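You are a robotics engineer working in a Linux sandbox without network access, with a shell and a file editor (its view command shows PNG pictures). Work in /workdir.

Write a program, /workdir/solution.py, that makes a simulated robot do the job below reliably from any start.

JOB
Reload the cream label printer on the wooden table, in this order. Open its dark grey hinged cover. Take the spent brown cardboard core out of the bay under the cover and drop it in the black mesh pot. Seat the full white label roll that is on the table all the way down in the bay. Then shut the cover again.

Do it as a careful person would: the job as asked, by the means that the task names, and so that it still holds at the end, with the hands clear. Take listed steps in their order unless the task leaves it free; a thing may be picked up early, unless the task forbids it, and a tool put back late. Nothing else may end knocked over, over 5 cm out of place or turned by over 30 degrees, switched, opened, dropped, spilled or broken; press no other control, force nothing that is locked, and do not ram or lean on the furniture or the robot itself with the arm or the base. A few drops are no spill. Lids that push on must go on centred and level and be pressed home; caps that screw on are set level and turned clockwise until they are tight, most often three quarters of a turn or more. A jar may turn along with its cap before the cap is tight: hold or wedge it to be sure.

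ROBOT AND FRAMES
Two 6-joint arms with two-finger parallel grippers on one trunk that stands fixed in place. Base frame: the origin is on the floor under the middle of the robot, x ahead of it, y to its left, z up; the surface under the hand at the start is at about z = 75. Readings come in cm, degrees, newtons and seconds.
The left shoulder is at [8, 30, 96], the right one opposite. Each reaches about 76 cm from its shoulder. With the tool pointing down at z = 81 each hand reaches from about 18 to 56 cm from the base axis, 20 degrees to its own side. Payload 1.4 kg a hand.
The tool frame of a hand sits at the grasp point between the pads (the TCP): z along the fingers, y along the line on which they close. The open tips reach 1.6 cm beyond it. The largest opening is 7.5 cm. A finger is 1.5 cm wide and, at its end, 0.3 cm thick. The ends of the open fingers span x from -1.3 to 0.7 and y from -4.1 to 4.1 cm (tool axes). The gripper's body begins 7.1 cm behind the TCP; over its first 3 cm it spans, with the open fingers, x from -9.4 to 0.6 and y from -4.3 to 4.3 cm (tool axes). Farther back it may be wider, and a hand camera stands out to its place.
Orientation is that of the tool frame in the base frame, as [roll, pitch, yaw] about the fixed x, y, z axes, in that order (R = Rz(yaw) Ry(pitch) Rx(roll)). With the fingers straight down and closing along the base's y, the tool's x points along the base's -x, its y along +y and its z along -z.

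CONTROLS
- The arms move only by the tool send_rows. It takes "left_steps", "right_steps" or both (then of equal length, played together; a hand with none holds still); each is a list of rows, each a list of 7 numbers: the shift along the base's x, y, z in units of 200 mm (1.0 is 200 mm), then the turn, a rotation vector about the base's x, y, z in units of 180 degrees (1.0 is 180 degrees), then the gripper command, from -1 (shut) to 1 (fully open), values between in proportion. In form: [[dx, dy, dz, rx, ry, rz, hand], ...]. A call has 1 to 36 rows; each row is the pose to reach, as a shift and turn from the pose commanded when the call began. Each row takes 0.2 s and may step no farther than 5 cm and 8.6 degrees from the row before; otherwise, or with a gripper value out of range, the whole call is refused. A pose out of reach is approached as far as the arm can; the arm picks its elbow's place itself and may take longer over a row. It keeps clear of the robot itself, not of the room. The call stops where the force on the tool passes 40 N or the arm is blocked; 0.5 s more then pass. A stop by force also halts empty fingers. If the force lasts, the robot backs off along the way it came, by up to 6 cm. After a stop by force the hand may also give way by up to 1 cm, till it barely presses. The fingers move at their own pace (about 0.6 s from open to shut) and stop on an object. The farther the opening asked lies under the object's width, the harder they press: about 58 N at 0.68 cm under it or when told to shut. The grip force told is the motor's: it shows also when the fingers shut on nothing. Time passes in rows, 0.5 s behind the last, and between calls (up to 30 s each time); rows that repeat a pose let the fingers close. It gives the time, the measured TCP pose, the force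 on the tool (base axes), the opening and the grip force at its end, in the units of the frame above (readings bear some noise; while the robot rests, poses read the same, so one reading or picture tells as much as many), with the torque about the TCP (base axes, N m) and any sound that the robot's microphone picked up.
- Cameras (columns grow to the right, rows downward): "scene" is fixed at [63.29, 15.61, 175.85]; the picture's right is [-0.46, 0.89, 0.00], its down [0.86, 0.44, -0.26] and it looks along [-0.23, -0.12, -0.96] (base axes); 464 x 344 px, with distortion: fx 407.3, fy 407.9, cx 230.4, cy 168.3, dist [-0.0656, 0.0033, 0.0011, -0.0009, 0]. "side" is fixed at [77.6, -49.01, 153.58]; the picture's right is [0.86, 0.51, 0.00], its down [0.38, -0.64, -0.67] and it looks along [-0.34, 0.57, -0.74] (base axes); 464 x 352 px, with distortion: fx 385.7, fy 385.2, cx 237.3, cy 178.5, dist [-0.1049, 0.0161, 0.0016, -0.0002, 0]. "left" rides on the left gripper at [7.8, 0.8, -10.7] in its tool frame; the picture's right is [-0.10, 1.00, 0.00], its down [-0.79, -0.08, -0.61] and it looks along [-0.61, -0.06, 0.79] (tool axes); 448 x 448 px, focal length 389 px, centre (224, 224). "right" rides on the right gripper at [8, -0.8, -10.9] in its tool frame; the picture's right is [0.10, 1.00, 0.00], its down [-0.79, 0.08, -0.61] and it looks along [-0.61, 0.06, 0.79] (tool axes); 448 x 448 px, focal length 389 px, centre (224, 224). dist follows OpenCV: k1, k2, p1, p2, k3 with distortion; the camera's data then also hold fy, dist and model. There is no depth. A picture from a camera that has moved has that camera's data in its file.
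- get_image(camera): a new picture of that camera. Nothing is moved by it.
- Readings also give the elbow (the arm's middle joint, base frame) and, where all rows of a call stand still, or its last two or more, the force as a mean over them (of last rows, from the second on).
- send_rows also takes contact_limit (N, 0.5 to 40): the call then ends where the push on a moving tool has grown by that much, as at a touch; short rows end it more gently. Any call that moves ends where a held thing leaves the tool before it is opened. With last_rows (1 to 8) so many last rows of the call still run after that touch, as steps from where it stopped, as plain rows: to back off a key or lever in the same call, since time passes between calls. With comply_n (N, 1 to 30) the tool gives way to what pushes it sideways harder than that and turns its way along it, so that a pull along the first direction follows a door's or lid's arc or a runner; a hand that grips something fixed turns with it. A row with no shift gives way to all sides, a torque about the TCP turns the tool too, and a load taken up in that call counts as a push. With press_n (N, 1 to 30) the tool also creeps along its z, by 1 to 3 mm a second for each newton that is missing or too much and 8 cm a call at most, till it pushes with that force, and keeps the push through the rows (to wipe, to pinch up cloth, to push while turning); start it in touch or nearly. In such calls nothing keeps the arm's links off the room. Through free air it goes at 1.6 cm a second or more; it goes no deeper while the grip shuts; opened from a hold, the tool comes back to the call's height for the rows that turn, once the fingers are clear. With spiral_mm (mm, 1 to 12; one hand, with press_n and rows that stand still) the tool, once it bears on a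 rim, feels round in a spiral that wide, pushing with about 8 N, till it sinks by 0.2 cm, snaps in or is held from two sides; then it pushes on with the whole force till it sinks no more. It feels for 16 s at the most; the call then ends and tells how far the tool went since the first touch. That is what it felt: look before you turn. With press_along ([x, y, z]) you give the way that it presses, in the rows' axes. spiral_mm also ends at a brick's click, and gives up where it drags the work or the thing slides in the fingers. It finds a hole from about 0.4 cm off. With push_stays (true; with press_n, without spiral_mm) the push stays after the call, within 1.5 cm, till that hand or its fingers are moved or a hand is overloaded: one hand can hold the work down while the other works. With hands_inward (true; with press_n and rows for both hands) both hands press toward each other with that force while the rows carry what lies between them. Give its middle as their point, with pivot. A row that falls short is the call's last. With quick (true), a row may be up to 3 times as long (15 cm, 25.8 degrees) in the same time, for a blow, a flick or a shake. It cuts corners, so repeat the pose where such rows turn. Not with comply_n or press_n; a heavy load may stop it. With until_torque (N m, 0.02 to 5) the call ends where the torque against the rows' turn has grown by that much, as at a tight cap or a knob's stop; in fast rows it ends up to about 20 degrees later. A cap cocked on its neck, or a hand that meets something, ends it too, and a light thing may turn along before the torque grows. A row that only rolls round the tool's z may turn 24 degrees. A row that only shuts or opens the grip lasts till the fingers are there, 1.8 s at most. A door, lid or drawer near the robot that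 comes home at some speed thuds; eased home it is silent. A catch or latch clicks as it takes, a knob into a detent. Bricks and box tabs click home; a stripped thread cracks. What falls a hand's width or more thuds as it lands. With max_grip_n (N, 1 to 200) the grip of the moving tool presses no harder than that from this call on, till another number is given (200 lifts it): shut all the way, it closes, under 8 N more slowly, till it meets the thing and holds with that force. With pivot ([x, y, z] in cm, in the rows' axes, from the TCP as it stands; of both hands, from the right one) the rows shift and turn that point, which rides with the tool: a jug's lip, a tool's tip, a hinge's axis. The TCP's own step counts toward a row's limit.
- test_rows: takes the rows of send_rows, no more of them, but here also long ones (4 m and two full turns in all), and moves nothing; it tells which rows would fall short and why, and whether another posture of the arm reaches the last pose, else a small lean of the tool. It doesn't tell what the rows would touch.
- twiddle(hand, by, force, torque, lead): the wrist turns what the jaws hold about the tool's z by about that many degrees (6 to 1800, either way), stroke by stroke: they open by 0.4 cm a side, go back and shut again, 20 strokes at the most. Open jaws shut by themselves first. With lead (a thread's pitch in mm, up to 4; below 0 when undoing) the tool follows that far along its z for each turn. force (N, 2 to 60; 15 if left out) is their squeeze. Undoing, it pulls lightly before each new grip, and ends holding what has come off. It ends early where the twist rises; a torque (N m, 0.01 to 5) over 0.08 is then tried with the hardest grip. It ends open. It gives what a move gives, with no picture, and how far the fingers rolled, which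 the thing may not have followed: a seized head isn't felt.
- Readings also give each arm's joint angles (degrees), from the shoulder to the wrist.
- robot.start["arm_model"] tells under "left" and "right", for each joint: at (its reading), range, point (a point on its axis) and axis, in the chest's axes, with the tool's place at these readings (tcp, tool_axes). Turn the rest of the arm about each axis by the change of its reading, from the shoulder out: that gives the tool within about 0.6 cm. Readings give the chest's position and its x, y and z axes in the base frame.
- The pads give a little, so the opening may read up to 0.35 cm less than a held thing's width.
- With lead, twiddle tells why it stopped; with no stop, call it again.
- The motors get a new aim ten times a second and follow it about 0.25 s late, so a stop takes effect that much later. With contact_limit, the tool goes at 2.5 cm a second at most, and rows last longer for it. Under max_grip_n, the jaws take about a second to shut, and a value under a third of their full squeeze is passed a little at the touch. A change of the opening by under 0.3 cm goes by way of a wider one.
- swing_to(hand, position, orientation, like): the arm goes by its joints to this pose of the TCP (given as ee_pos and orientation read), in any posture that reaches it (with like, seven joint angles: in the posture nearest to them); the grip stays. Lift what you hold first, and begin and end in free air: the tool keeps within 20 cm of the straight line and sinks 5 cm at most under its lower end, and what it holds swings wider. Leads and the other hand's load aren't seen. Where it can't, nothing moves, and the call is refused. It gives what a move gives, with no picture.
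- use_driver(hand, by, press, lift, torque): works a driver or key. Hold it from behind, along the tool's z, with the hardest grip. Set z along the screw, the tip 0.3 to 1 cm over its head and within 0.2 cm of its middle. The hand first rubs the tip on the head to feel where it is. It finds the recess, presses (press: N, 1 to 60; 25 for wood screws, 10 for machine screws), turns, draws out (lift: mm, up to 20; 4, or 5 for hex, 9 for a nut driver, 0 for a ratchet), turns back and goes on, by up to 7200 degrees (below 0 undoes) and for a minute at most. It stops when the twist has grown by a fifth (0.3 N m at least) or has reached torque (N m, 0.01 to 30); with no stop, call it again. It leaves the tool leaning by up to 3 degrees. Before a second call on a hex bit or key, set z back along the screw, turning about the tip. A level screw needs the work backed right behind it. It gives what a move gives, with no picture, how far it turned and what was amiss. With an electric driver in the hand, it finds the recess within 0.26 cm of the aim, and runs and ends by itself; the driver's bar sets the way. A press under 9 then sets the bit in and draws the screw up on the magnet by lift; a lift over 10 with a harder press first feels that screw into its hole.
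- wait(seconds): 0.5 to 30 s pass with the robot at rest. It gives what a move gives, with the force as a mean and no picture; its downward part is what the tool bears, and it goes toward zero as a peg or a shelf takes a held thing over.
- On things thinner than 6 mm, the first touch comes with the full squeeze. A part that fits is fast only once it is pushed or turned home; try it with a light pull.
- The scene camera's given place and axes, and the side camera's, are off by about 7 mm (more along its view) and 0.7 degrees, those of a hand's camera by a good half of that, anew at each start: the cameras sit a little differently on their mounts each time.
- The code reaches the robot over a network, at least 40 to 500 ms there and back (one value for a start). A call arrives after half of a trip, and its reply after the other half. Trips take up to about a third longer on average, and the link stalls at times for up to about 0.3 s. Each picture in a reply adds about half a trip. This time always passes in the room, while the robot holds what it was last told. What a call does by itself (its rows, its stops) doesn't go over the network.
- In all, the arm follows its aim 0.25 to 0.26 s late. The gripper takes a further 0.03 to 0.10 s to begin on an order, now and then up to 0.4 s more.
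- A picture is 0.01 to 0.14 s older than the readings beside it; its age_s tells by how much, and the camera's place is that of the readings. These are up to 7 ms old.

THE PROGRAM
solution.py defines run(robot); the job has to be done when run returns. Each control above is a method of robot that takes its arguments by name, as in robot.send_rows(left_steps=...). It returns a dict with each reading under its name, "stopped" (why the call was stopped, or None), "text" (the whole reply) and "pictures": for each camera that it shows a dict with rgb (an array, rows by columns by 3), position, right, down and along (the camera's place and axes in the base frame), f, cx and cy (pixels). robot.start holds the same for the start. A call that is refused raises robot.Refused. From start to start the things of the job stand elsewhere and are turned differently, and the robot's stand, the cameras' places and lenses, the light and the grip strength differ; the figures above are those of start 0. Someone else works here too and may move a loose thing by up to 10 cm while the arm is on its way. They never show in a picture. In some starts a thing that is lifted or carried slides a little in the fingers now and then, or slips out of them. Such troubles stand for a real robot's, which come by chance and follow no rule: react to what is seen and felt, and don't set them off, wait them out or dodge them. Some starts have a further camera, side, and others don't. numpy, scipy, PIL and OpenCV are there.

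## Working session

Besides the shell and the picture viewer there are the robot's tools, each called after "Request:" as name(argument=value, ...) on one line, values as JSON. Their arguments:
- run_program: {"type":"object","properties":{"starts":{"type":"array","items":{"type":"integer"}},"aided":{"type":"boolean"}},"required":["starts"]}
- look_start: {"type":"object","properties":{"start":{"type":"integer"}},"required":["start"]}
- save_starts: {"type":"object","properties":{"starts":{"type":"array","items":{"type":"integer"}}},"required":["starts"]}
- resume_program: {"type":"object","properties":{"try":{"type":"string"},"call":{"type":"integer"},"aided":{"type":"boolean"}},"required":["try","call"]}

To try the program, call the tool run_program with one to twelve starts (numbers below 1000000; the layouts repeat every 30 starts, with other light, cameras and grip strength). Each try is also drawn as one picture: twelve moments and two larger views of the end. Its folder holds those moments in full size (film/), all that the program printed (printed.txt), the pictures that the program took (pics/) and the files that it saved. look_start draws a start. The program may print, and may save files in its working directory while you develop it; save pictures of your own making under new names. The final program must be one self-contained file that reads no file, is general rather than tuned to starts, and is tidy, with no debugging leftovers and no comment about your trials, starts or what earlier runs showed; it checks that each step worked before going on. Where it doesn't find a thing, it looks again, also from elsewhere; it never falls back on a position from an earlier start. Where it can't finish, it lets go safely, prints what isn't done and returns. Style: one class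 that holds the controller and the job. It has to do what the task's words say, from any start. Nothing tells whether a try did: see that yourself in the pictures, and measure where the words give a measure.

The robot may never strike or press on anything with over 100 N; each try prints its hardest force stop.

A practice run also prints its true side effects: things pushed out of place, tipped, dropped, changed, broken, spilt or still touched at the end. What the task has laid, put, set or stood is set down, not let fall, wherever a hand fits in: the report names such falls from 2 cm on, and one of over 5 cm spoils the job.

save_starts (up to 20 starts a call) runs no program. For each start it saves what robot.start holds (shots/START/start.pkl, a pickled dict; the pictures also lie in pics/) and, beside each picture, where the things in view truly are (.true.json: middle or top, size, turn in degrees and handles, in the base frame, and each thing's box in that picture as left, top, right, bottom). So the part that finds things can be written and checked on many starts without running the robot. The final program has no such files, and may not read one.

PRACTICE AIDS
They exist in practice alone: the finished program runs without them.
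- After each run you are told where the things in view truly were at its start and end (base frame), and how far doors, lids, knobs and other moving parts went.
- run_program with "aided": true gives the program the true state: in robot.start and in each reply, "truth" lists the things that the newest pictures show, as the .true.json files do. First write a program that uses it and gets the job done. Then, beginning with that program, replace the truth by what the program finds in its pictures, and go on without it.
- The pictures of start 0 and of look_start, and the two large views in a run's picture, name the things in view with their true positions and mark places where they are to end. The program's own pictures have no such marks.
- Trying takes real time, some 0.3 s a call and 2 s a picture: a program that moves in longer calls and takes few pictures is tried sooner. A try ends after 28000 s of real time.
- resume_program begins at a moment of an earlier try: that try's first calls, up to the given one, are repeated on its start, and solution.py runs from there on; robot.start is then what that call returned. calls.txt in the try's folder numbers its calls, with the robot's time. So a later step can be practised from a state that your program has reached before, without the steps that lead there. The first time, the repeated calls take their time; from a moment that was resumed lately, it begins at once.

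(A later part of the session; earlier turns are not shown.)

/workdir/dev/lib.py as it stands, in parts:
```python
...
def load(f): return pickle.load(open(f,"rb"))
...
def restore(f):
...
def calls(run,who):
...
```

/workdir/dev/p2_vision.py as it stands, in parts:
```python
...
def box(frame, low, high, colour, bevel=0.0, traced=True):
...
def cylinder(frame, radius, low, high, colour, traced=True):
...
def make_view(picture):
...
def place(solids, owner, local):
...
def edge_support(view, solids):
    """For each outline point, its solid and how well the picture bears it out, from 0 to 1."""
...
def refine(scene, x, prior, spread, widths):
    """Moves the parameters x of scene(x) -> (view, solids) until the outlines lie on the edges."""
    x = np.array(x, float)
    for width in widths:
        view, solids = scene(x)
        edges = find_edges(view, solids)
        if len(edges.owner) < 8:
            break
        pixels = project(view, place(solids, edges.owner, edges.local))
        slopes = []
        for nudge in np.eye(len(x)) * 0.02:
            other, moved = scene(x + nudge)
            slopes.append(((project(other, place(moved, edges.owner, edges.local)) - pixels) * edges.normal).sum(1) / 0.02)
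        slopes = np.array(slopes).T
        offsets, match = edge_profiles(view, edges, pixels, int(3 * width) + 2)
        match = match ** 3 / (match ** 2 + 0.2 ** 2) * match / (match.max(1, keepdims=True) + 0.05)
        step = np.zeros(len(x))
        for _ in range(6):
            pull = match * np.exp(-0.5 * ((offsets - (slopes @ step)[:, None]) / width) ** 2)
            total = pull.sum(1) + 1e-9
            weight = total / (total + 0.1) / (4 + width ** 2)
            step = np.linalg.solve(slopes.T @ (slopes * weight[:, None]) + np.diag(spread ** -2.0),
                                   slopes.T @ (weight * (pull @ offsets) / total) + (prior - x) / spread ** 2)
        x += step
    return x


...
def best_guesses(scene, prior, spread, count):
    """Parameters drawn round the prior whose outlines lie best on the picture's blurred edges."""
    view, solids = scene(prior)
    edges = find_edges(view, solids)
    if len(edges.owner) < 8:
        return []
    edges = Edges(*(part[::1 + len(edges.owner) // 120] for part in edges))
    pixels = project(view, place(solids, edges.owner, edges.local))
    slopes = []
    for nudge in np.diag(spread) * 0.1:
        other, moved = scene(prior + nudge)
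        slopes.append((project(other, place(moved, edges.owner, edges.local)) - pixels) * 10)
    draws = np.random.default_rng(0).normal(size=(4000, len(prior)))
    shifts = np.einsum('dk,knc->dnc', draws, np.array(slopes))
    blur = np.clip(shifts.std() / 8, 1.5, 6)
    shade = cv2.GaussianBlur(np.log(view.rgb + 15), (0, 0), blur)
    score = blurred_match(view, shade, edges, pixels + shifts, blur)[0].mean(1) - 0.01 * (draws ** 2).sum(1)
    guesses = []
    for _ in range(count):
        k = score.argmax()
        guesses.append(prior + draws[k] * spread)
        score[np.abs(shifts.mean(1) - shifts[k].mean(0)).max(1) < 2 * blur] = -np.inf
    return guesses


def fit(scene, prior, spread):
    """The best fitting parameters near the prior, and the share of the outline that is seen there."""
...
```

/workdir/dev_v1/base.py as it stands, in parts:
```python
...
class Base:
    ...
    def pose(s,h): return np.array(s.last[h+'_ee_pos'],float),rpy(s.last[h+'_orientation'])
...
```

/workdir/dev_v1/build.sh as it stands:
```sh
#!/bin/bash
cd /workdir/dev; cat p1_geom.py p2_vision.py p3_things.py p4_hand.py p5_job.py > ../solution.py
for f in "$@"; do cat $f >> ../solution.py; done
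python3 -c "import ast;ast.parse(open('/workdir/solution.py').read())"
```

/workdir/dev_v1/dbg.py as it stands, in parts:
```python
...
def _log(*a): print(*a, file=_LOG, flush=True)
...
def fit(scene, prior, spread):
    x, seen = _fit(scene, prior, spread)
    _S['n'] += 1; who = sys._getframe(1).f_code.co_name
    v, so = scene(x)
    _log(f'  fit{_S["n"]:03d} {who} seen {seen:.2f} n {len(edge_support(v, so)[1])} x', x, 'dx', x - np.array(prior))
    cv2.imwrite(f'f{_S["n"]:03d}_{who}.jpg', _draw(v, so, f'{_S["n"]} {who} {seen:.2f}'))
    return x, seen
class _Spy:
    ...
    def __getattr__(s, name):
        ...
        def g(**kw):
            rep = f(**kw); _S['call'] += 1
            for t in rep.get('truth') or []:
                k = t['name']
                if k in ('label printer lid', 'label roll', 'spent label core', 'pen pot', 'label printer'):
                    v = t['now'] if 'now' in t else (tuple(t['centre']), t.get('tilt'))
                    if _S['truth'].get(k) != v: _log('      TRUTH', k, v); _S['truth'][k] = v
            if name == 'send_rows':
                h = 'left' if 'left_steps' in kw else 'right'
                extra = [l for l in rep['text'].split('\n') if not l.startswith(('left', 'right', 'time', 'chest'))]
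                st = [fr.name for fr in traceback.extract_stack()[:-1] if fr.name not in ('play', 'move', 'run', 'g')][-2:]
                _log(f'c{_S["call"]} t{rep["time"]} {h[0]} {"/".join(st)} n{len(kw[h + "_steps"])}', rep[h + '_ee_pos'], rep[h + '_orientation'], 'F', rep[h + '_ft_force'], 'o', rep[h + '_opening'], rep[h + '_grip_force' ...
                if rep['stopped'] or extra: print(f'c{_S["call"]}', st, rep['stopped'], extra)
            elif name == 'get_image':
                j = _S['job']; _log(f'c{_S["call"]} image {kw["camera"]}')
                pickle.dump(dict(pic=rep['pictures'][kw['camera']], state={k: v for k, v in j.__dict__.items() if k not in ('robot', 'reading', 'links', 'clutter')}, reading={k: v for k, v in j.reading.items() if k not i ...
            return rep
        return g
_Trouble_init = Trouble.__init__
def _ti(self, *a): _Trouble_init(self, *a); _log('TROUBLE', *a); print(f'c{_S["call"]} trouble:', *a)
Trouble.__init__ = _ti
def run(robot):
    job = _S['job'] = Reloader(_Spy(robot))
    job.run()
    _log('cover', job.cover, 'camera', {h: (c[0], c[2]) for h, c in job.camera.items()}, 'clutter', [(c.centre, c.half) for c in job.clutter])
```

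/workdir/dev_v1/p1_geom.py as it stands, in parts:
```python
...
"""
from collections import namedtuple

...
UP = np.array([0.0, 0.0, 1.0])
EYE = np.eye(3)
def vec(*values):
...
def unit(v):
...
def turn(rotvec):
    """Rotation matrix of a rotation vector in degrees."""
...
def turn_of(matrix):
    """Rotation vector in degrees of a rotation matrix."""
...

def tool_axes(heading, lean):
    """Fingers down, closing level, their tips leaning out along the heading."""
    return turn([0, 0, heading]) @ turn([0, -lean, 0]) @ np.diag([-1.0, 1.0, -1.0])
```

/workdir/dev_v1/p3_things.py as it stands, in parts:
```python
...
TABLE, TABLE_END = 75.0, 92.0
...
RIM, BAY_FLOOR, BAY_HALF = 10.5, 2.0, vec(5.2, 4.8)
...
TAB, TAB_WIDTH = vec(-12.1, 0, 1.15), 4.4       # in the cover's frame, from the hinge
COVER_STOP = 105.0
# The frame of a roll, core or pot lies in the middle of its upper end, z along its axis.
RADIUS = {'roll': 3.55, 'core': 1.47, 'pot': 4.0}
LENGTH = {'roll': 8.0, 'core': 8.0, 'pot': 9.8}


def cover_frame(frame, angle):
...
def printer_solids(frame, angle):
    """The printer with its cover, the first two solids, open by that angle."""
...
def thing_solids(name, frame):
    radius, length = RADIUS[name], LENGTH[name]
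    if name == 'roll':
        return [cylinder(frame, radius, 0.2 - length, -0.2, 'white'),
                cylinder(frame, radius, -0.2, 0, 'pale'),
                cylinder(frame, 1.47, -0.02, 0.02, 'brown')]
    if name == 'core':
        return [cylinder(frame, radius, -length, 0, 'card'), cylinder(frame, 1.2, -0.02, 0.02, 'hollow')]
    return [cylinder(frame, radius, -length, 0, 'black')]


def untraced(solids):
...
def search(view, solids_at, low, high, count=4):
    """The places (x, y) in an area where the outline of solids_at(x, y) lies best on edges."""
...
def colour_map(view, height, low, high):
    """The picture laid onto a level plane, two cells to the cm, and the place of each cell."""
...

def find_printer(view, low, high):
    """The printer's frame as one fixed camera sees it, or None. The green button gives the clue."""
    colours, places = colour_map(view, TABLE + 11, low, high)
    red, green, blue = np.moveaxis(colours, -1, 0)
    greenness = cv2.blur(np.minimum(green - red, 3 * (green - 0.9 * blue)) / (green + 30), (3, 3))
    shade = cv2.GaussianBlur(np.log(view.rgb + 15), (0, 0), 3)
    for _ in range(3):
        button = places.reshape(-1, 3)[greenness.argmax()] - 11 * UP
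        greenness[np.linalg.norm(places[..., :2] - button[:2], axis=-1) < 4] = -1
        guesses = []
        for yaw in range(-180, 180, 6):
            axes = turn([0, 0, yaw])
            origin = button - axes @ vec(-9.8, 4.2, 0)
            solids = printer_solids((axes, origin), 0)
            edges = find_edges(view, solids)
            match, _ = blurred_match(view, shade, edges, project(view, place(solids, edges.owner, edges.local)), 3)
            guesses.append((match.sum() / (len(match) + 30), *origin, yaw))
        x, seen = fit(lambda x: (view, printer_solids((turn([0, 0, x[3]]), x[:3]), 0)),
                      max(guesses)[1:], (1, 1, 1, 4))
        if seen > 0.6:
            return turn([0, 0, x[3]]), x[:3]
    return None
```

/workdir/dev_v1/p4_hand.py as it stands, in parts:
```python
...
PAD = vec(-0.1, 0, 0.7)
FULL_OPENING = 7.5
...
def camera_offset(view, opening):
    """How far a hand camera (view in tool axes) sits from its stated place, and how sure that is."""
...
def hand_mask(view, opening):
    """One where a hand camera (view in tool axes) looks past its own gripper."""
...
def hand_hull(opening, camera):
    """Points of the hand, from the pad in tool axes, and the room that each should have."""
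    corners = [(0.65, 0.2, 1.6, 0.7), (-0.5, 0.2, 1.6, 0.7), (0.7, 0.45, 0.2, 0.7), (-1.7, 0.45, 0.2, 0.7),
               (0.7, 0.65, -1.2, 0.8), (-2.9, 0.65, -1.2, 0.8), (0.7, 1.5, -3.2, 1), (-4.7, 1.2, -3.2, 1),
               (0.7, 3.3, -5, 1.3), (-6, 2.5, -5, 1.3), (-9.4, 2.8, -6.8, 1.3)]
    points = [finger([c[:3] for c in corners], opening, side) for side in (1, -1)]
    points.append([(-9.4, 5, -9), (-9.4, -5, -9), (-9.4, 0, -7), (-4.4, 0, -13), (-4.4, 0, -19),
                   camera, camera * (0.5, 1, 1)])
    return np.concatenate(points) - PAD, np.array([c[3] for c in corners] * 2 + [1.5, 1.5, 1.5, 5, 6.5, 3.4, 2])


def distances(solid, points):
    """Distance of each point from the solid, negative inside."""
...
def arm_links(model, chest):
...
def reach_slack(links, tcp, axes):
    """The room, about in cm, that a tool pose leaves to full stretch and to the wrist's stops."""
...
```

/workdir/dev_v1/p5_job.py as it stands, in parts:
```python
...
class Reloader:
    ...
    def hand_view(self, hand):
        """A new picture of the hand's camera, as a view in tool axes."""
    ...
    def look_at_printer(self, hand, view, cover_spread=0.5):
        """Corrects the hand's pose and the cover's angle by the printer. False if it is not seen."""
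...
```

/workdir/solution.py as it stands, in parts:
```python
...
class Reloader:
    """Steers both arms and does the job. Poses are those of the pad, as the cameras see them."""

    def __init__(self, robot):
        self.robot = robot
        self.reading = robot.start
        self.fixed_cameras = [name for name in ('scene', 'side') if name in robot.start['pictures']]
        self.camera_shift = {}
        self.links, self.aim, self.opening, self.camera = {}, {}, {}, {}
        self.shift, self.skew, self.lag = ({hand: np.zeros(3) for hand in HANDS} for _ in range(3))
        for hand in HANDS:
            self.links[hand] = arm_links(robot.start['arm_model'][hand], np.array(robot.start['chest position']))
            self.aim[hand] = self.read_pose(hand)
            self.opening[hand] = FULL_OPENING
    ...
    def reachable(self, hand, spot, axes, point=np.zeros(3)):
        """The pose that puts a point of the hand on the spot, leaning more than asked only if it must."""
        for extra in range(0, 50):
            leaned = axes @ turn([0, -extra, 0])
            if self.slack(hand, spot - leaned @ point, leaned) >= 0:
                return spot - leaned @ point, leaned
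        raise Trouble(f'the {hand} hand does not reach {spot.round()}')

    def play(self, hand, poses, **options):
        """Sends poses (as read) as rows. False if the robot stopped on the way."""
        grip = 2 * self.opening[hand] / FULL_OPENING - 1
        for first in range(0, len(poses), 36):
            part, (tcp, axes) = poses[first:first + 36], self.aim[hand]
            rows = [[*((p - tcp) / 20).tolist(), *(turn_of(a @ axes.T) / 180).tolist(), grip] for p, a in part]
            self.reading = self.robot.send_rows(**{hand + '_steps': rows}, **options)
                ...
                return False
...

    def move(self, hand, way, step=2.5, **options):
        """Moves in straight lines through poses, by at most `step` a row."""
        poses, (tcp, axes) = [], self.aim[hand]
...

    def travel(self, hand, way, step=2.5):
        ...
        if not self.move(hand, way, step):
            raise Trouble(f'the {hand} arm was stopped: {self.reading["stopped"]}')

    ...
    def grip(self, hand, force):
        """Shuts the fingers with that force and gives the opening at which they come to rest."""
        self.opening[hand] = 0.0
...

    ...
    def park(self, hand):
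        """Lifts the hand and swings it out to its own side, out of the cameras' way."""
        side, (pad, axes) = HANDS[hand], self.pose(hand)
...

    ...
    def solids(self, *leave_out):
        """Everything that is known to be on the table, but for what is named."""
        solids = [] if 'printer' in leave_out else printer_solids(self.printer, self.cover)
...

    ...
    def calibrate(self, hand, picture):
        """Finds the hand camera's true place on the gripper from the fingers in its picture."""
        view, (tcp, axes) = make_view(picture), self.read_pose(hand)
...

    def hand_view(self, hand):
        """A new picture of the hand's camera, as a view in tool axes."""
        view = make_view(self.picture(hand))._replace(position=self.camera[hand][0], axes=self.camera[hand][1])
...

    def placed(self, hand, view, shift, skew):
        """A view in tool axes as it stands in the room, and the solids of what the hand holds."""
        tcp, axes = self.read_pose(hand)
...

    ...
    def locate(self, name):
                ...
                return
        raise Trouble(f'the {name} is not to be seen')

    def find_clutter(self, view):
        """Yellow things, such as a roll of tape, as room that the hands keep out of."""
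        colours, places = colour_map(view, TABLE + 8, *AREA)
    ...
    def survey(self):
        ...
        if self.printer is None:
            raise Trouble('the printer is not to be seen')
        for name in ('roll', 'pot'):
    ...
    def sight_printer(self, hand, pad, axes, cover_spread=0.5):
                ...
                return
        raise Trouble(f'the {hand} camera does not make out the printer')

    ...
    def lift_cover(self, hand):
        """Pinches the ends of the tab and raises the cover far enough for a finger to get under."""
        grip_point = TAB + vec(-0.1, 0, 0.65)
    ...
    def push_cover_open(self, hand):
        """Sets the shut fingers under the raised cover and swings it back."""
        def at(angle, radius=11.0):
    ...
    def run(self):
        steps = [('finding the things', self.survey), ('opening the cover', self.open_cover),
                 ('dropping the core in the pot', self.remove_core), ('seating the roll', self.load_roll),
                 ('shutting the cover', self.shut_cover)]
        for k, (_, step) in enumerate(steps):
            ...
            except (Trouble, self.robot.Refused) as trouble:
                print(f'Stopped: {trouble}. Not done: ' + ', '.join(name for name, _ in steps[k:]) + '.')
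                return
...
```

```bash
cd /workdir/dev; cat > t9.py <<'E'
exec(open('lib.py').read())
import re
for run in sorted(glob.glob('../runs/01[01]_*')):
    L=open(run+'/log.txt').read().split('\n')
    seat=[l for l in L if 'load_roll/settle' in l]
    if not seat: continue
    f=calls(run,'look_at_printer')[-2][0]; j,cam,d=restore(f); j.look_at_printer(cam,j.hand_view(cam))
    pts,room=hand_hull(7.25,j.camera['left'][0]); out=[]
    for l in seat[-5:]:
        a=re.findall(r'\[(.*?)\]',l); j.reading=dict(left_ee_pos=eval(a[0]),left_orientation=eval(a[1]))
        pad,axes=j.pose('left'); h=pad+pts@axes.T; so=printer_solids(j.printer,j.cover)
        g=distances(so[0],h); g2=np.min([distances(s,h) for s in so[2:]],0)
        out.append((g.min(),g.argmin(),g2.min(),g2.argmin(),np.degrees(np.arccos(-axes[2,2])),np.degrees(np.arctan2(axes[1,2],axes[0,2]))))
    o=min(out); print(run[8:],'cover %.1f gap %.2f pt %d body %.2f pt %d lean %.0f head %.0f'%(j.cover,*o),'bay',j.printer[1][:2].round(), 'min body %.2f'%min(x[2] for x in out))
E
python3 t9.py
```

```text
010_start1 cover 105.7 gap 0.99 pt 10 body 0.58 pt 14 lean 33 head -49 bay [53.  8.] min body 0.58
010_start2 cover 103.1 gap 0.94 pt 10 body 0.54 pt 14 lean 34 head -47 bay [52.  3.] min body 0.52
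010_start3 cover 105.9 gap 0.86 pt 10 body 0.52 pt 14 lean 32 head -49 bay [54.  3.] min body 0.51
010_start4 cover 102.1 gap 0.70 pt 10 body 0.79 pt 3 lean 36 head -50 bay [49.  2.] min body 0.79
010_start5 cover 104.6 gap 1.11 pt 10 body 0.86 pt 14 lean 36 head -49 bay [59.  4.] min body 0.80
010_start6 cover 105.0 gap 0.29 pt 10 body 0.79 pt 3 lean 28 head -49 bay [53.  3.] min body 0.71
011_start10 cover 105.8 gap 1.11 pt 10 body 0.55 pt 3 lean 38 head -51 bay [59. -2.] min body 0.54
011_start11 cover 104.7 gap 0.30 pt 10 body 0.78 pt 14 lean 26 head -46 bay [53. -3.] min body 0.62
011_start12 cover 105.5 gap 0.37 pt 10 body 0.27 pt 14 lean 28 head -45 bay [53. -2.] min body 0.27
011_start13 cover 104.4 gap 0.98 pt 10 body 0.61 pt 14 lean 34 head -49 bay [48.  7.] min body 0.56
011_start14 cover 104.9 gap 0.85 pt 10 body 0.66 pt 14 lean 32 head -48 bay [48. -1.] min body 0.66
011_start16 cover 104.0 gap 1.01 pt 10 body 0.86 pt 14 lean 34 head -49 bay [49.  2.] min body 0.85
011_start7 cover 102.3 gap 0.95 pt 10 body 0.95 pt 14 lean 35 head -50 bay [57.  2.] min body 0.91
011_start8 cover 105.5 gap 0.58 pt 10 body 0.57 pt 14 lean 30 head -48 bay [54. -1.] min body 0.55
```

```bash
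cd /workdir/dev; cat > t10.py <<'E'
exec(open('lib.py').read())
st=load('../shots/0/start.pkl'); lk=arm_links(st['arm_model']['left'],np.array(st['chest position']))
pts,room=hand_hull(7.5,vec(8,.8,-10.9)); so=printer_solids((EYE,vec(0,0,75)),102)
print('cover/finger-wall/camera gap, worst slack')
for depth,dx in ((1.1,0),(0.9,-.3)):
  print('depth',depth,'dx',dx)
  for lean in (28,32,36,40):
    row=[]
    for h in (-20,-30,-40,-50):
        ax=tool_axes(h,lean); p=vec(dx,0,85-depth); H=p+pts@ax.T
        g=np.min([distances(s,H) for s in so[2:]],0)
        sl=min(reach_slack(lk,p+vec(x,y,z)-ax@PAD,ax) for x,y in((58.2,-2),(48.2,8)) for z in (0,10))
        row.append('%4.1f/%3.1f/%3.1f s%4.1f'%(distances(so[0],H).min(),g[:22].min(),g[-2],sl))
    print(lean,' | '.join(row))
E
python3 t10.py
```

```text
cover/finger-wall/camera gap, worst slack
depth 1.1 dx 0
28  1.4/0.1/4.5 s-5.6 |  0.8/0.2/4.7 s-5.4 |  0.3/0.4/5.0 s-5.5 |  0.1/0.7/5.5 s-5.8
32  2.2/0.1/3.7 s-3.9 |  1.5/0.1/3.9 s-3.7 |  0.9/0.3/4.2 s-3.8 |  0.6/0.7/4.9 s-4.2
36  3.0/0.1/3.0 s-2.1 |  2.2/0.1/3.0 s-1.9 |  1.6/0.3/3.5 s-2.0 |  1.2/0.6/4.4 s-2.5
40  3.8/0.0/2.1 s-0.4 |  2.9/0.1/2.1 s-0.2 |  2.2/0.3/2.8 s-0.3 |  1.7/0.6/4.1 s-0.8
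depth 0.9 dx -0.3
28  1.8/0.1/4.7 s-5.4 |  1.1/0.2/4.9 s-5.3 |  0.6/0.4/5.2 s-5.3 |  0.4/0.5/5.7 s-5.7
32  2.5/0.1/4.0 s-3.7 |  1.8/0.1/4.1 s-3.5 |  1.3/0.3/4.4 s-3.6 |  1.0/0.4/5.1 s-4.0
36  3.3/0.1/3.2 s-2.0 |  2.5/0.1/3.2 s-1.8 |  1.9/0.3/3.6 s-1.9 |  1.5/0.4/4.6 s-2.3
40  4.1/0.0/2.3 s-0.3 |  3.3/0.1/2.3 s-0.0 |  2.6/0.3/3.0 s-0.1 |  2.1/0.4/4.2 s-0.7
```

```bash
cd /workdir/dev; cat > t11.py <<'E'
exec(open('lib.py').read())
st=load('../shots/0/start.pkl'); lk=arm_links(st['arm_model']['left'],np.array(st['chest position'])); print(lk)
for z in (77,82,88,95):
    row=[]
    for r in range(18,72,5):
        ok=[l for l in range(-40,100,2) if reach_slack(lk,vec(8+r,30,z)-tool_axes(0,l)@PAD,tool_axes(0,l))>0]
        row.append(f'{r}:{ok[0]}..{ok[-1]}' if ok else f'{r}:-')
    print(z,*row)
E
python3 t11.py; grep -h "TRUTH label printer lid" -A1 ../runs/011_start12/log.txt | head -8 | cut -c1-160; grep -B3 -A2 'open_cover/lift_cover' ../runs/011_start12/log.txt | cut -c1-150; for r in ../runs/01[01]_*; do grep -B3 'open_cover/lift_cover' $r/log.txt | grep lid | tail -1 | awk '{printf "%s ", $5}'; done
```

```text
Links(base=array([ 6., 30., 96.]), shoulder=np.float64(2.000024999843752), upper=np.float64(26.39906627136649), fore=np.float64(25.227841762624088), wrist=np.float64(7.402847756240997), to_wrist=array([ -4.41,   0.  , -16.62]))
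77 18:-40..98 23:-40..98 28:-34..98 33:-26..98 38:-16..98 43:-6..98 48:6..98 53:18..98 58:30..98 63:42..98 68:56..98
82 18:-40..22 23:-38..32 28:-30..42 33:-22..54 38:-14..98 43:-4..98 48:8..98 53:20..98 58:30..98 63:42..98 68:56..98
88 18:-36..36 23:-28..42 28:-20..50 33:-14..58 38:-6..72 43:0..98 48:12..98 53:24..98 58:34..98 63:46..98 68:58..98
95 18:-16..56 23:-12..58 28:-8..62 33:-4..70 38:2..80 43:10..98 48:20..98 53:30..98 58:40..98 63:50..98 68:62..98
      TRUTH label printer lid -0.0
      TRUTH pen pot ((51.5, -26.1, 79.9), 0)
--
      TRUTH label printer lid 18.3
c18 t34.1 l open_cover/lift_cover n11 [48.03, -3.16, 92.6] [-179.5, 26.1, 176.8] F [5.8, -5.4, 0.1] o 4.4 15.4 q4 39.8 lag [0.  0.  0.4]
--
      TRUTH label printer lid 99.1
      TRUTH spent label core ((53.5, -2.0, 81.0), 0)
c16 t29.6 l lift_cover/grip n3 [47.01, -3.14, 88.67] [-179.1, 25.1, 177.0] F [-1.4, 0.1, 0.0] o 4.4 15.4 q4 54.6 lag [ 0.03  0.08 -0.22]
c17 t31.1 l lift_cover/grip n3 [47.01, -3.14, 88.67] [-179.1, 25.1, 177.0] F [-2.1, 0.7, 0.5] o 4.4 15.4 q4 54.6 lag [ 0.03  0.08 -0.22]
      TRUTH label printer lid 18.3
c18 t34.1 l open_cover/lift_cover n11 [48.03, -3.16, 92.6] [-179.5, 26.1, 176.8] F [5.8, -5.4, 0.1] o 4.4 15.4 q4 39.8 lag [0.  0.  0.4]
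c19 t35.5 l lift_cover/set_opening n2 [48.74, -3.1, 93.72] [-179.2, 29.0, 177.2] F [4.9, -4.2, 1.9] o 6.59 0.0 q4 41.2 lag [0.  0.  0.4]
c20 t36.9 l lift_cover/travel n3 [48.34, -2.98, 94.79] [-179.5, 29.0, 177.0] F [-0.3, 1.2, -2.2] o 6.59 0.1 q4 39.4 lag [0. 0. 0.]
25.7 25.3 26.0 24.7 18.4 26.4 21.9 25.0 18.3 26.5 26.9 26.4 26.3 18.6 21.0 26.8 
```

```bash
cd /workdir/dev; python3 - <<'E'
s=open('p3_things.py').read()
s=s.replace("COVER_STOP = 105.0\n","COVER_OPEN = 103.0                              # just short of its stop\n")
s=s.replace("""LENGTH = {'roll': 8.0, 'core': 8.0, 'pot': 9.8}
""","""LENGTH = {'roll': 8.0, 'core': 8.0, 'pot': 9.8}
POT_FLOOR = 0.4
""")
s=s.replace("""        return [cylinder(frame, radius, 0.2 - length, -0.2, 'white'),
                cylinder(frame, radius, -0.2, 0, 'pale'),
                cylinder(frame, 1.47, -0.02, 0.02, 'brown')]
    if name == 'core':
        return [cylinder(frame, radius, -length, 0, 'card'), cylinder(frame, 1.2, -0.02, 0.02, 'hollow')]
    return [cylinder(frame, radius, -length, 0, 'black')]
""","""        return [cylinder(frame, radius, 0.2 - length, -0.2, 'white'), cylinder(frame, radius, -0.2, 0, 'pale'),
                *(cylinder(frame, RADIUS['core'], end - 0.02, end + 0.02, 'brown') for end in (0, 0.2 - length))]
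    if name == 'core':
        return [cylinder(frame, radius, -length, 0, 'card'),
                *(cylinder(frame, 1.2, end - 0.02, end + 0.02, 'hollow') for end in (0, -length))]
    return [cylinder(frame, radius, -length, 0, 'black')]


def middle(name, frame):
    return frame[1] - frame[0][:, 2] * LENGTH[name] / 2


def tilt(frame):
    return np.degrees(np.arccos(np.clip(frame[0][2, 2], -1, 1)))


def lowest(name, frame):
    angle = np.radians(tilt(frame))
    return middle(name, frame)[2] - abs(np.cos(angle)) * LENGTH[name] / 2 - np.sin(angle) * RADIUS[name]


def moved(name, frame, shift, rotvec):
    \"\"\"The frame after a shift and a turn about the thing's middle.\"\"\"
    axes = turn(rotvec) @ frame[0]
    return axes, middle(name, frame) + shift + axes[:, 2] * LENGTH[name] / 2


def resting(name, x, y, floor, lying=None):
    \"\"\"The frame of a thing that stands on a floor, or lies on it along a heading.\"\"\"
    if lying is None:
        return EYE, vec(x, y, floor + LENGTH[name])
    axes = turn([0, 0, lying]) @ turn([0, 90, 0])
    return axes, vec(x, y, floor + RADIUS[name]) + axes[:, 2] * LENGTH[name] / 2
""")
s=s.replace("def find_printer(view, low, high):","def find_printer(view, cover, low, high):")
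s=s.replace("solids = printer_solids((axes, origin), 0)","solids = printer_solids((axes, origin), cover)")
s=s.replace("printer_solids((turn([0, 0, x[3]]), x[:3]), 0)),","printer_solids((turn([0, 0, x[3]]), x[:3]), cover)),")
open('p3_things.py','w').write(s)
s=open('p2_vision.py').read()
s=s.replace("other, moved = scene(x + nudge)","other, nudged = scene(x + nudge)").replace("other, moved = scene(prior + nudge)","other, nudged = scene(prior + nudge)").replace("place(moved,","place(nudged,")
open('p2_vision.py','w').write(s)
s=open('p4_hand.py').read()
s=s.replace("(-9.4, 2.8, -6.8, 1.3)]","(-9.4, 3.1, -6.8, 1.6)]")
open('p4_hand.py','w').write(s)
s=open('p1_geom.py').read()
s=s.replace('''def tool_axes(heading, lean):''','''def heading_of(direction):
    return np.degrees(np.arctan2(direction[1], direction[0]))


def tool_axes(heading, lean):''')
open('p1_geom.py','w').write(s)
E
cat > p5_job.py <<'E'

# ---------------------------------------------------------------- controller and job

HANDS = {'left': 1, 'right': -1}
AREA = (22, -52), (74, 52)      # where on the table things are looked for
SEEN, FOUND = 0.58, 0.68        # shares of an outline: enough where a thing is expected, and anywhere else
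CARRY = TABLE + RIM + 2.6       # the height at which a held thing's foot passes over everything
GRIP_DEPTH = {'core': 1.4, 'roll': 1.1}
GRIP_FORCE = {'core': 28, 'roll': 52}
GRIP_OPENING = {'core': 5.4, 'roll': FULL_OPENING}
BAY_LEANS = 37, 44              # between these the hand clears both the open cover and the printer's top
TRIES = 5


class Reloader:
    """Steers both arms and does the job. Poses are those of the pad, as the cameras see them.

    A step that goes wrong raises RuntimeError. The hand then backs off, and the step begins
    again from what the cameras show.
    """

    def __init__(self, robot):
        self.robot = robot
        self.reading = robot.start
        self.camera_shift = {}      # of each fixed camera, so that all agree on the printer's place
        self.camera = {}            # place and axes of each hand's camera on its gripper
        self.links = {hand: arm_links(robot.start['arm_model'][hand], np.array(robot.start['chest position']))
                      for hand in HANDS}
        self.aim = {hand: self.read_pose(hand) for hand in HANDS}
        self.opening = dict.fromkeys(HANDS, FULL_OPENING)
        # A hand is truly off its reading by shift and skew, and rests short of its aim by lag.
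        self.shift, self.skew, self.lag = ({hand: np.zeros(3) for hand in HANDS} for _ in range(3))
        self.printer = None
        self.cover = 0.0
        self.things = {}            # frames in the room
        self.held = {}              # for a hand, the thing's name and its frame in tool axes
        self.clutter = []

    # ------------------------------------------------------------ poses and moves

    def read_pose(self, hand):
        axes = Rotation.from_euler('xyz', self.reading[hand + '_orientation'], degrees=True).as_matrix()
        return np.array(self.reading[hand + '_ee_pos'], float), axes

    def pose(self, hand):
        tcp, axes = self.read_pose(hand)
        axes = turn(self.skew[hand]) @ axes
        return tcp + self.shift[hand] + axes @ PAD, axes

    def as_read(self, hand, pad, axes):
        return pad - axes @ PAD - self.shift[hand], turn(-self.skew[hand]) @ axes

    def slack(self, hand, pad, axes):
        return reach_slack(self.links[hand], *self.as_read(hand, pad, axes))

    def bearing(self, hand, spot):
        return heading_of(spot - self.links[hand].base)

    def reachable(self, hand, spot, axes, point=np.zeros(3)):
        """The pose that puts a point of the hand on the spot, leaning otherwise than asked only if it must."""
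        level = np.cross(turn([0, 0, self.bearing(hand, spot)])[:, 0], UP)
        for extra in sorted(range(-40, 61), key=abs):
            for leaned in (axes @ turn([0, -extra, 0]), turn(level * extra / 3) @ axes):
                if self.slack(hand, spot - leaned @ point, leaned) >= 0:
                    return spot - leaned @ point, leaned
        raise RuntimeError(f'the {hand} hand does not reach {spot.round()}')

    def play(self, hand, poses, **options):
        """Sends poses (as read) as rows."""
        grip = 2 * self.opening[hand] / FULL_OPENING - 1
        for first in range(0, len(poses), 36):
            part, (tcp, axes) = poses[first:first + 36], self.aim[hand]
            rows = [[*((p - tcp) / 20).tolist(), *(turn_of(a @ axes.T) / 180).tolist(), grip] for p, a in part]
            self.reading = self.robot.send_rows(**{hand + '_steps': rows}, **options)
            self.aim[hand] = self.read_pose(hand) if self.reading['stopped'] else part[-1]
            if self.reading['stopped']:
                raise RuntimeError(f'the {hand} arm was stopped: {self.reading["stopped"]}')
            if self.has_lost_hold(hand):
                raise RuntimeError(f'the {self.held[hand][0]} has slipped out of the fingers')

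    def move(self, hand, way, step):
        """Moves in straight lines through poses, by at most `step` a row."""
        poses, (tcp, axes) = [], self.aim[hand]
        for pose in way:
            goal, goal_axes = self.as_read(hand, *pose)
            goal = goal + self.lag[hand]
            swing = turn_of(goal_axes @ axes.T)
            count = int(max(np.linalg.norm(goal - tcp) / step, np.linalg.norm(swing) / min(7.0, 4 * step))) + 1
            poses += [(tcp + (goal - tcp) * k / count, turn(swing * k / count) @ axes) for k in range(1, count + 1)]
            tcp, axes = goal, goal_axes
        self.play(hand, poses + poses[-1:])

    def travel(self, hand, way, step=2.5):
        """A move through free air, checked for having arrived."""
        self.lag[hand] = 0.8 * UP * (hand in self.held)
        for legs in (way, way[-1:]):
            self.move(hand, legs, step)
            pad, axes = self.pose(hand)
            if np.linalg.norm(pad - way[-1][0]) < 2.8 and np.linalg.norm(turn_of(axes @ way[-1][1].T)) < 8:
                return
            self.aim[hand] = self.read_pose(hand)
        raise RuntimeError(f'the {hand} arm falls short of {way[-1][0].round()}')

    def settle(self, hand, pad, axes, within, step=1.0, tries=5):
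        """Goes to a pose and leads the soft arm until it, or what it holds, is there. Gives what is left."""
        point = self.load_point(hand) if hand in self.held else np.zeros(3)
        for _ in range(tries):
            self.move(hand, [(pad, axes)], step)
            now, now_axes = self.pose(hand)
            error = pad - now + (axes - now_axes) @ point
            if np.linalg.norm(error) < within:
                break
            self.lag[hand] = np.clip(self.lag[hand] + 0.7 * error, (-1.5, -1.5, -1.8), (1.5, 1.5, 2.5))
        return np.linalg.norm(error)

    def set_opening(self, hand, opening):
        self.opening[hand] = opening
        self.play(hand, [self.aim[hand]] * 2, max_grip_n=200)

    def grip(self, hand, force):
        """Shuts the fingers with that force and gives the opening at which they come to rest."""
        self.opening[hand] = 0.0
        for _ in range(6):
            before = self.reading[hand + '_opening']
            self.play(hand, [self.aim[hand]] * 3, max_grip_n=force)
            if abs(self.reading[hand + '_opening'] - before) < 0.05:
                break
        return self.reading[hand + '_opening']

    def park(self, hand):
        """Lifts the hand and swings it out to its own side, out of the cameras' way."""
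        side, (pad, axes) = HANDS[hand], self.pose(hand)
        home = self.links[hand].base * (1, 1, 0) + vec(18, 17 * side, TABLE + 25)
        lifted = vec(min(pad[0], 42), pad[1], max(pad[2], TABLE + 23))
        self.travel(hand, [self.reachable(hand, vec(*pad[:2], lifted[2]), axes), self.reachable(hand, lifted, axes),
                           self.reachable(hand, home, tool_axes(43 * side, 20))], 3.5)

    def cramp(self, hand, pads, axes, opening, obstacles):
        """How short of room and of reach the hand is at those places."""
        points, room = hand_hull(opening, self.camera[hand][0])
        hull = np.array(pads)[:, None] + points @ axes.T
        gap = np.min([distances(solid, hull) for solid in obstacles + self.clutter] + [hull[..., 2] - TABLE], 0)
        slack = self.slack(hand, pads[0], axes)
        return (np.maximum(room - gap, 0) ** 2).max(0).sum() + 0.1 * max(0, 2 - slack) ** 2 + 20 * max(0, -slack)

    # ------------------------------------------------------------ what is known

    def in_printer(self, x, y, z):
        return self.printer[1] + self.printer[0] @ vec(x, y, z)

    def from_printer(self, spot):
        return self.printer[0].T @ (spot - self.printer[1])

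    def on_cover(self, angle, point):
        axes, origin = cover_frame(self.printer, angle)
        return origin + axes @ point

    def facing(self):
        return heading_of(self.printer[0][:, 0])

    def in_bay(self, name):
        return all(np.abs(self.from_printer(middle(name, self.things[name]))[:2]) < BAY_HALF)

    def solids(self, *leave_out):
        """Everything that is known to be on the table, but for what is named."""
        solids = [] if 'printer' in leave_out else printer_solids(self.printer, self.cover)
        for name, frame in self.things.items():
            if name not in leave_out:
                solids += thing_solids(name, frame)
        return solids

    # ------------------------------------------------------------ looking

    def picture(self, camera):
        return self.robot.get_image(camera=camera)['pictures'][camera]

    def fixed_view(self, camera):
        view = make_view(self.picture(camera))
        return view._replace(position=view.position + self.camera_shift.get(camera, 0))

    def calibrate(self, hand, picture):
        """Finds the hand camera's true place on the gripper from the fingers in its picture."""
        view, (tcp, axes) = make_view(picture), self.read_pose(hand)
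        view = view._replace(position=axes.T @ (view.position - tcp), axes=view.axes @ axes)
        offset, seen = camera_offset(view, self.reading[hand + '_opening'])
        if hand not in self.camera or seen > self.camera[hand][2]:
            self.camera[hand] = view.position + offset, view.axes, seen

    def hand_view(self, hand):
        """A new picture of the hand's camera, as a view in tool axes."""
        view = make_view(self.picture(hand))._replace(position=self.camera[hand][0], axes=self.camera[hand][1])
        return view._replace(mask=hand_mask(view, self.reading[hand + '_opening']))

    def placed(self, hand, view, shift, skew):
        """A view in tool axes as it stands in the room, and the solids of what the hand holds."""
        tcp, axes = self.read_pose(hand)
        tcp, axes = tcp + shift, turn(skew) @ axes
        load = []
        if hand in self.held:
            name, (own, top) = self.held[hand]
            load = untraced(thing_solids(name, (axes @ own, tcp + axes @ top)))
        return view._replace(position=tcp + axes @ view.position, axes=view.axes @ axes.T), load

    def in_room(self, hand, view):
        return self.placed(hand, view, self.shift[hand], self.skew[hand])[0]

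    def look_at_printer(self, hand, view, covers=None):
        """Corrects the hand's pose by the printer. False if it is not seen.

        With guesses of the cover's angle this is a first look, which also measures that angle.
        """
        others = untraced(self.solids('printer'))
        spread = [0.8] * 3 + [2.5] * 3 + [8] if covers else [0.4] * 3 + [1.2] * 3 + [0.5]

        def scene(x):
            placed, load = self.placed(hand, view, x[:3], x[3:6])
            return placed, printer_solids(self.printer, x[6]) + others + load

        for cover in covers or [self.cover]:
            x, seen = fit(scene, [*self.shift[hand], *self.skew[hand], cover], spread)
            owner, support = edge_support(*scene(x))
            cover_seen = support[owner < 2].sum() / max(np.sum(owner < 2), 25)
            if seen > SEEN and (not covers or cover_seen > 0.5 and seen > FOUND):
                self.shift[hand], self.skew[hand], self.cover = x[:3], x[3:6], x[6]
                return True
        return False

    def sight_printer(self, hand, pad, axes):
        """Looks at the printer and its cover from a pose and, failing that, from farther off."""
        for away in (vec(0, 0, 0), vec(-2, 0, 2), vec(-5, 3 * HANDS[hand], 4)):
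            self.travel(hand, [self.reachable(hand, pad + self.printer[0] @ away, axes)])
            view = self.hand_view(hand)
            if self.look_at_printer(hand, view, [self.cover, 0, COVER_OPEN, 20, 40, 60, 80]):
                return view
        raise RuntimeError(f'the {hand} camera does not make out the printer')

    def look_on_table(self, hand, view, name, spread):
        """Corrects the place of a thing on the table, and the hand's height and tilt. False if it is not seen."""
        others, frame, shift, skew = untraced(self.solids(name)), self.things[name], self.shift[hand], self.skew[hand]

        def result(x):
            return shift + x[3] * UP, skew + (*x[4:], 0), moved(name, frame, (*x[:2], 0), x[2] * UP)

        def scene(x):
            placed, load = self.placed(hand, view, *result(x)[:2])
            return placed, thing_solids(name, result(x)[2]) + others + load

        yaw = 8 * spread if tilt(frame) > 45 else 0.1
        x, seen = fit(scene, np.zeros(6), [spread, spread, yaw, min(spread, 0.6), 2.2 * spread, 2.2 * spread])
        if seen > SEEN:
            self.shift[hand], self.skew[hand], self.things[name] = result(x)
        return seen > SEEN

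    def measure(self, view, name, guesses, spread, others, axes=EYE):
        """The frame of a thing near one of the guesses, or None. Shift and turn are free along the axes."""
        best = SEEN, None
        for guess in guesses:
            def frame(x):
                return moved(name, guess, axes @ x[:3], axes @ x[3:])

            x, seen = fit(lambda x: (view, thing_solids(name, frame(x)) + untraced(others)), np.zeros(6), spread)
            if seen > best[0]:
                best = seen, frame(x)
            if seen > 0.78:
                break
        return best[1]

    def look_at_load(self, hand, view):
        """Measures how the held thing sits in the fingers, where it may have slid or swung."""
        (name, (own, top)), (pad, axes) = self.load(hand), self.pose(hand)
        swings = [turn(axes[:, 1] * angle) for angle in (0, -12, 12, -30, 30)]
        frame = self.measure(self.in_room(hand, view), name, [(swing @ own, pad + swing @ (top - pad)) for swing in swings],
                             [0.5, 0.12, 0.5, 1, 4, 1], self.solids('pot'), axes)
        if frame is not None:
            self.held[hand] = name, (axes.T @ frame[0], axes.T @ (frame[1] - pad) + PAD)

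    def look_inside(self, view, name, floor, others):
        """The frame of a thing that stands or leans on the floor of the bay or the pot, or None."""
        upright = resting(name, *floor)
        guesses = [upright]
        if name == 'core':
            guesses += [moved(name, upright, np.zeros(3), turn([0, 0, way])[:, 0] * 22) for way in range(0, 360, 60)]
        return self.measure(view, name, guesses, [1.1, 1.1, 0.35, 7, 7, 0.1], others)

    def look_in_bay(self, hand, name):
        """True if the thing is in the bay, whose frame is then known."""
        side = HANDS[hand]
        self.things.pop(name, None)
        for x, y, z, heading in ((-5, 4, 7, 40), (-6, 1, 9, 10)):
            view = self.sight_printer(hand, self.in_printer(x, y * side, RIM + z),
                                      tool_axes(self.facing() - heading * side, 26))
            frame = self.look_inside(self.in_room(hand, view), name, self.in_printer(0, 0, BAY_FLOOR), self.solids())
            if frame is not None:
                self.things[name] = frame
                return True
        return False

    def look_in_pot(self, hand):
        """True if the core is seen in the pot."""
        for aside in (0, 25):
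            if 'pot' not in self.things:
                self.find(hand, 'pot')
            top = self.things['pot'][1]
            axes = tool_axes(self.bearing(hand, top) + aside * HANDS[hand], 12)
            self.travel(hand, self.way_out(hand) + [self.reachable(hand, top + 5 * UP, axes)])
            view = self.hand_view(hand)
            if not self.look_on_table(hand, view, 'pot', 0.8):
                del self.things['pot']
                continue
            floor = vec(*self.things['pot'][1][:2], TABLE + POT_FLOOR)
            frame = self.look_inside(self.in_room(hand, view), 'core', floor, self.solids('pot'))
            if frame is not None and np.linalg.norm((middle('core', frame) - floor)[:2]) < RADIUS['pot']:
                return True
        return False

    def search_table(self, view, name):
        """Searches a view for the thing, standing or lying: the share of it that is seen, and its frame."""
        others, best = untraced(self.solids(name)), (0.0, None)
        for lying in [None] if name == 'pot' else [None, *range(0, 180, 20)]:
            for _, spot in search(view, lambda x, y: thing_solids(name, resting(name, x, y, TABLE, lying)), *AREA,
                                  count=4 if lying is None else 2):
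                def frame(x):
                    return resting(name, *x[:2], TABLE, None if lying is None else lying + x[2])

                if min(distances(solid, vec(*spot, TABLE + 1)) for solid in others) > RADIUS[name] - 1:
                    x, seen = fit(lambda x: (view._replace(position=view.position + x[3] * UP),
                                             thing_solids(name, frame(x)) + others), (*spot, 0, 0), (0.6, 0.6, 8, 0.4))
                    best = max(best, (seen, frame(x)), key=lambda found: found[0])
            if lying is None and best[0] > 0.78:
                break
        return best

    def find(self, hand, name):
        """Finds a thing on the table with the fixed cameras, or else with the hand's from several places."""
        self.things.pop(name, None)
        for lookout in (None, -5, -35, 20):
            views = []
            if lookout is not None:
                heading = lookout * HANDS[hand]
                spot = self.links[hand].base * (1, 1, 0) + turn([0, 0, heading]) @ vec(28, 0, TABLE + 24)
                self.travel(hand, self.way_out(hand) + [self.reachable(hand, spot, tool_axes(heading, 15))])
                views = [self.in_room(hand, self.hand_view(hand))]
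            best = FOUND, None
            for view in chain(map(self.fixed_view, self.camera_shift), views):
                best = max(best, self.search_table(view, name), key=lambda found: found[0])
                if best[0] > 0.78:
                    break
            if best[1] is not None:
                self.things[name] = best[1]
                return
        raise RuntimeError(f'the {name} is not to be seen')

    def find_clutter(self, view):
        """Yellow things, such as a roll of tape, as room that the hands keep out of."""
        colours, places = colour_map(view, TABLE + 8, *AREA)
        red, green, blue = np.moveaxis(colours, -1, 0)
        yellow = ((green > 0.84 * red) & (blue < 0.4 * green) & (green > 40)).astype(np.uint8)
        count, labels = cv2.connectedComponents(cv2.morphologyEx(yellow, cv2.MORPH_OPEN, np.ones((3, 3))))
        patches = [places[labels == label] for label in range(1, count)]
        self.clutter = [box((EYE, np.zeros(3)), (*spots.min(0)[:2] - 0.5, TABLE), (*spots.max(0)[:2] + 0.5, TABLE + 12),
                            'wood') for spots in patches if len(spots) > 40]

    def locate_printer(self):
        """Finds the printer with the fixed cameras, and sets them right by it. False if none sees it."""
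        found = False
        for camera in ('scene', 'side'):
            if camera in self.robot.start['pictures']:
                view = self.fixed_view(camera)
                frame = find_printer(view, self.cover, *AREA)
                if frame is not None:
                    if not found:
                        found, self.printer = True, (frame[0], vec(*frame[1][:2], TABLE))
                        self.find_clutter(view)
                    self.camera_shift[camera] = self.camera_shift.get(camera, 0) + self.printer[1] - frame[1]
        return found

    def survey(self, hand):
        """Gets both hands out of the way and finds the printer, through a hand's camera if need be."""
        for each in HANDS:
            if each not in self.camera:
                self.calibrate(each, self.robot.start['pictures'][each])
        for each in HANDS:
            self.park(each)
            if self.camera[each][2] < 0.95:
                self.calibrate(each, self.picture(each))
        if self.locate_printer():
            return
        for y in (5, 20, -10):
            self.travel(hand, [self.reachable(hand, vec(34, y, TABLE + 32), tool_axes(-15, 10))])
            frame = find_printer(self.in_room(hand, self.hand_view(hand)), self.cover, *AREA)
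            if frame is not None:
                self.printer = frame[0], vec(*frame[1][:2], TABLE)
                return
        raise RuntimeError('the printer is not to be seen')

    # ------------------------------------------------------------ taking, carrying, setting down

    def has_lost_hold(self, hand):
        return hand in self.held and self.reading[hand + '_opening'] < 2 * RADIUS[self.held[hand][0]] - 0.8

    def load(self, hand):
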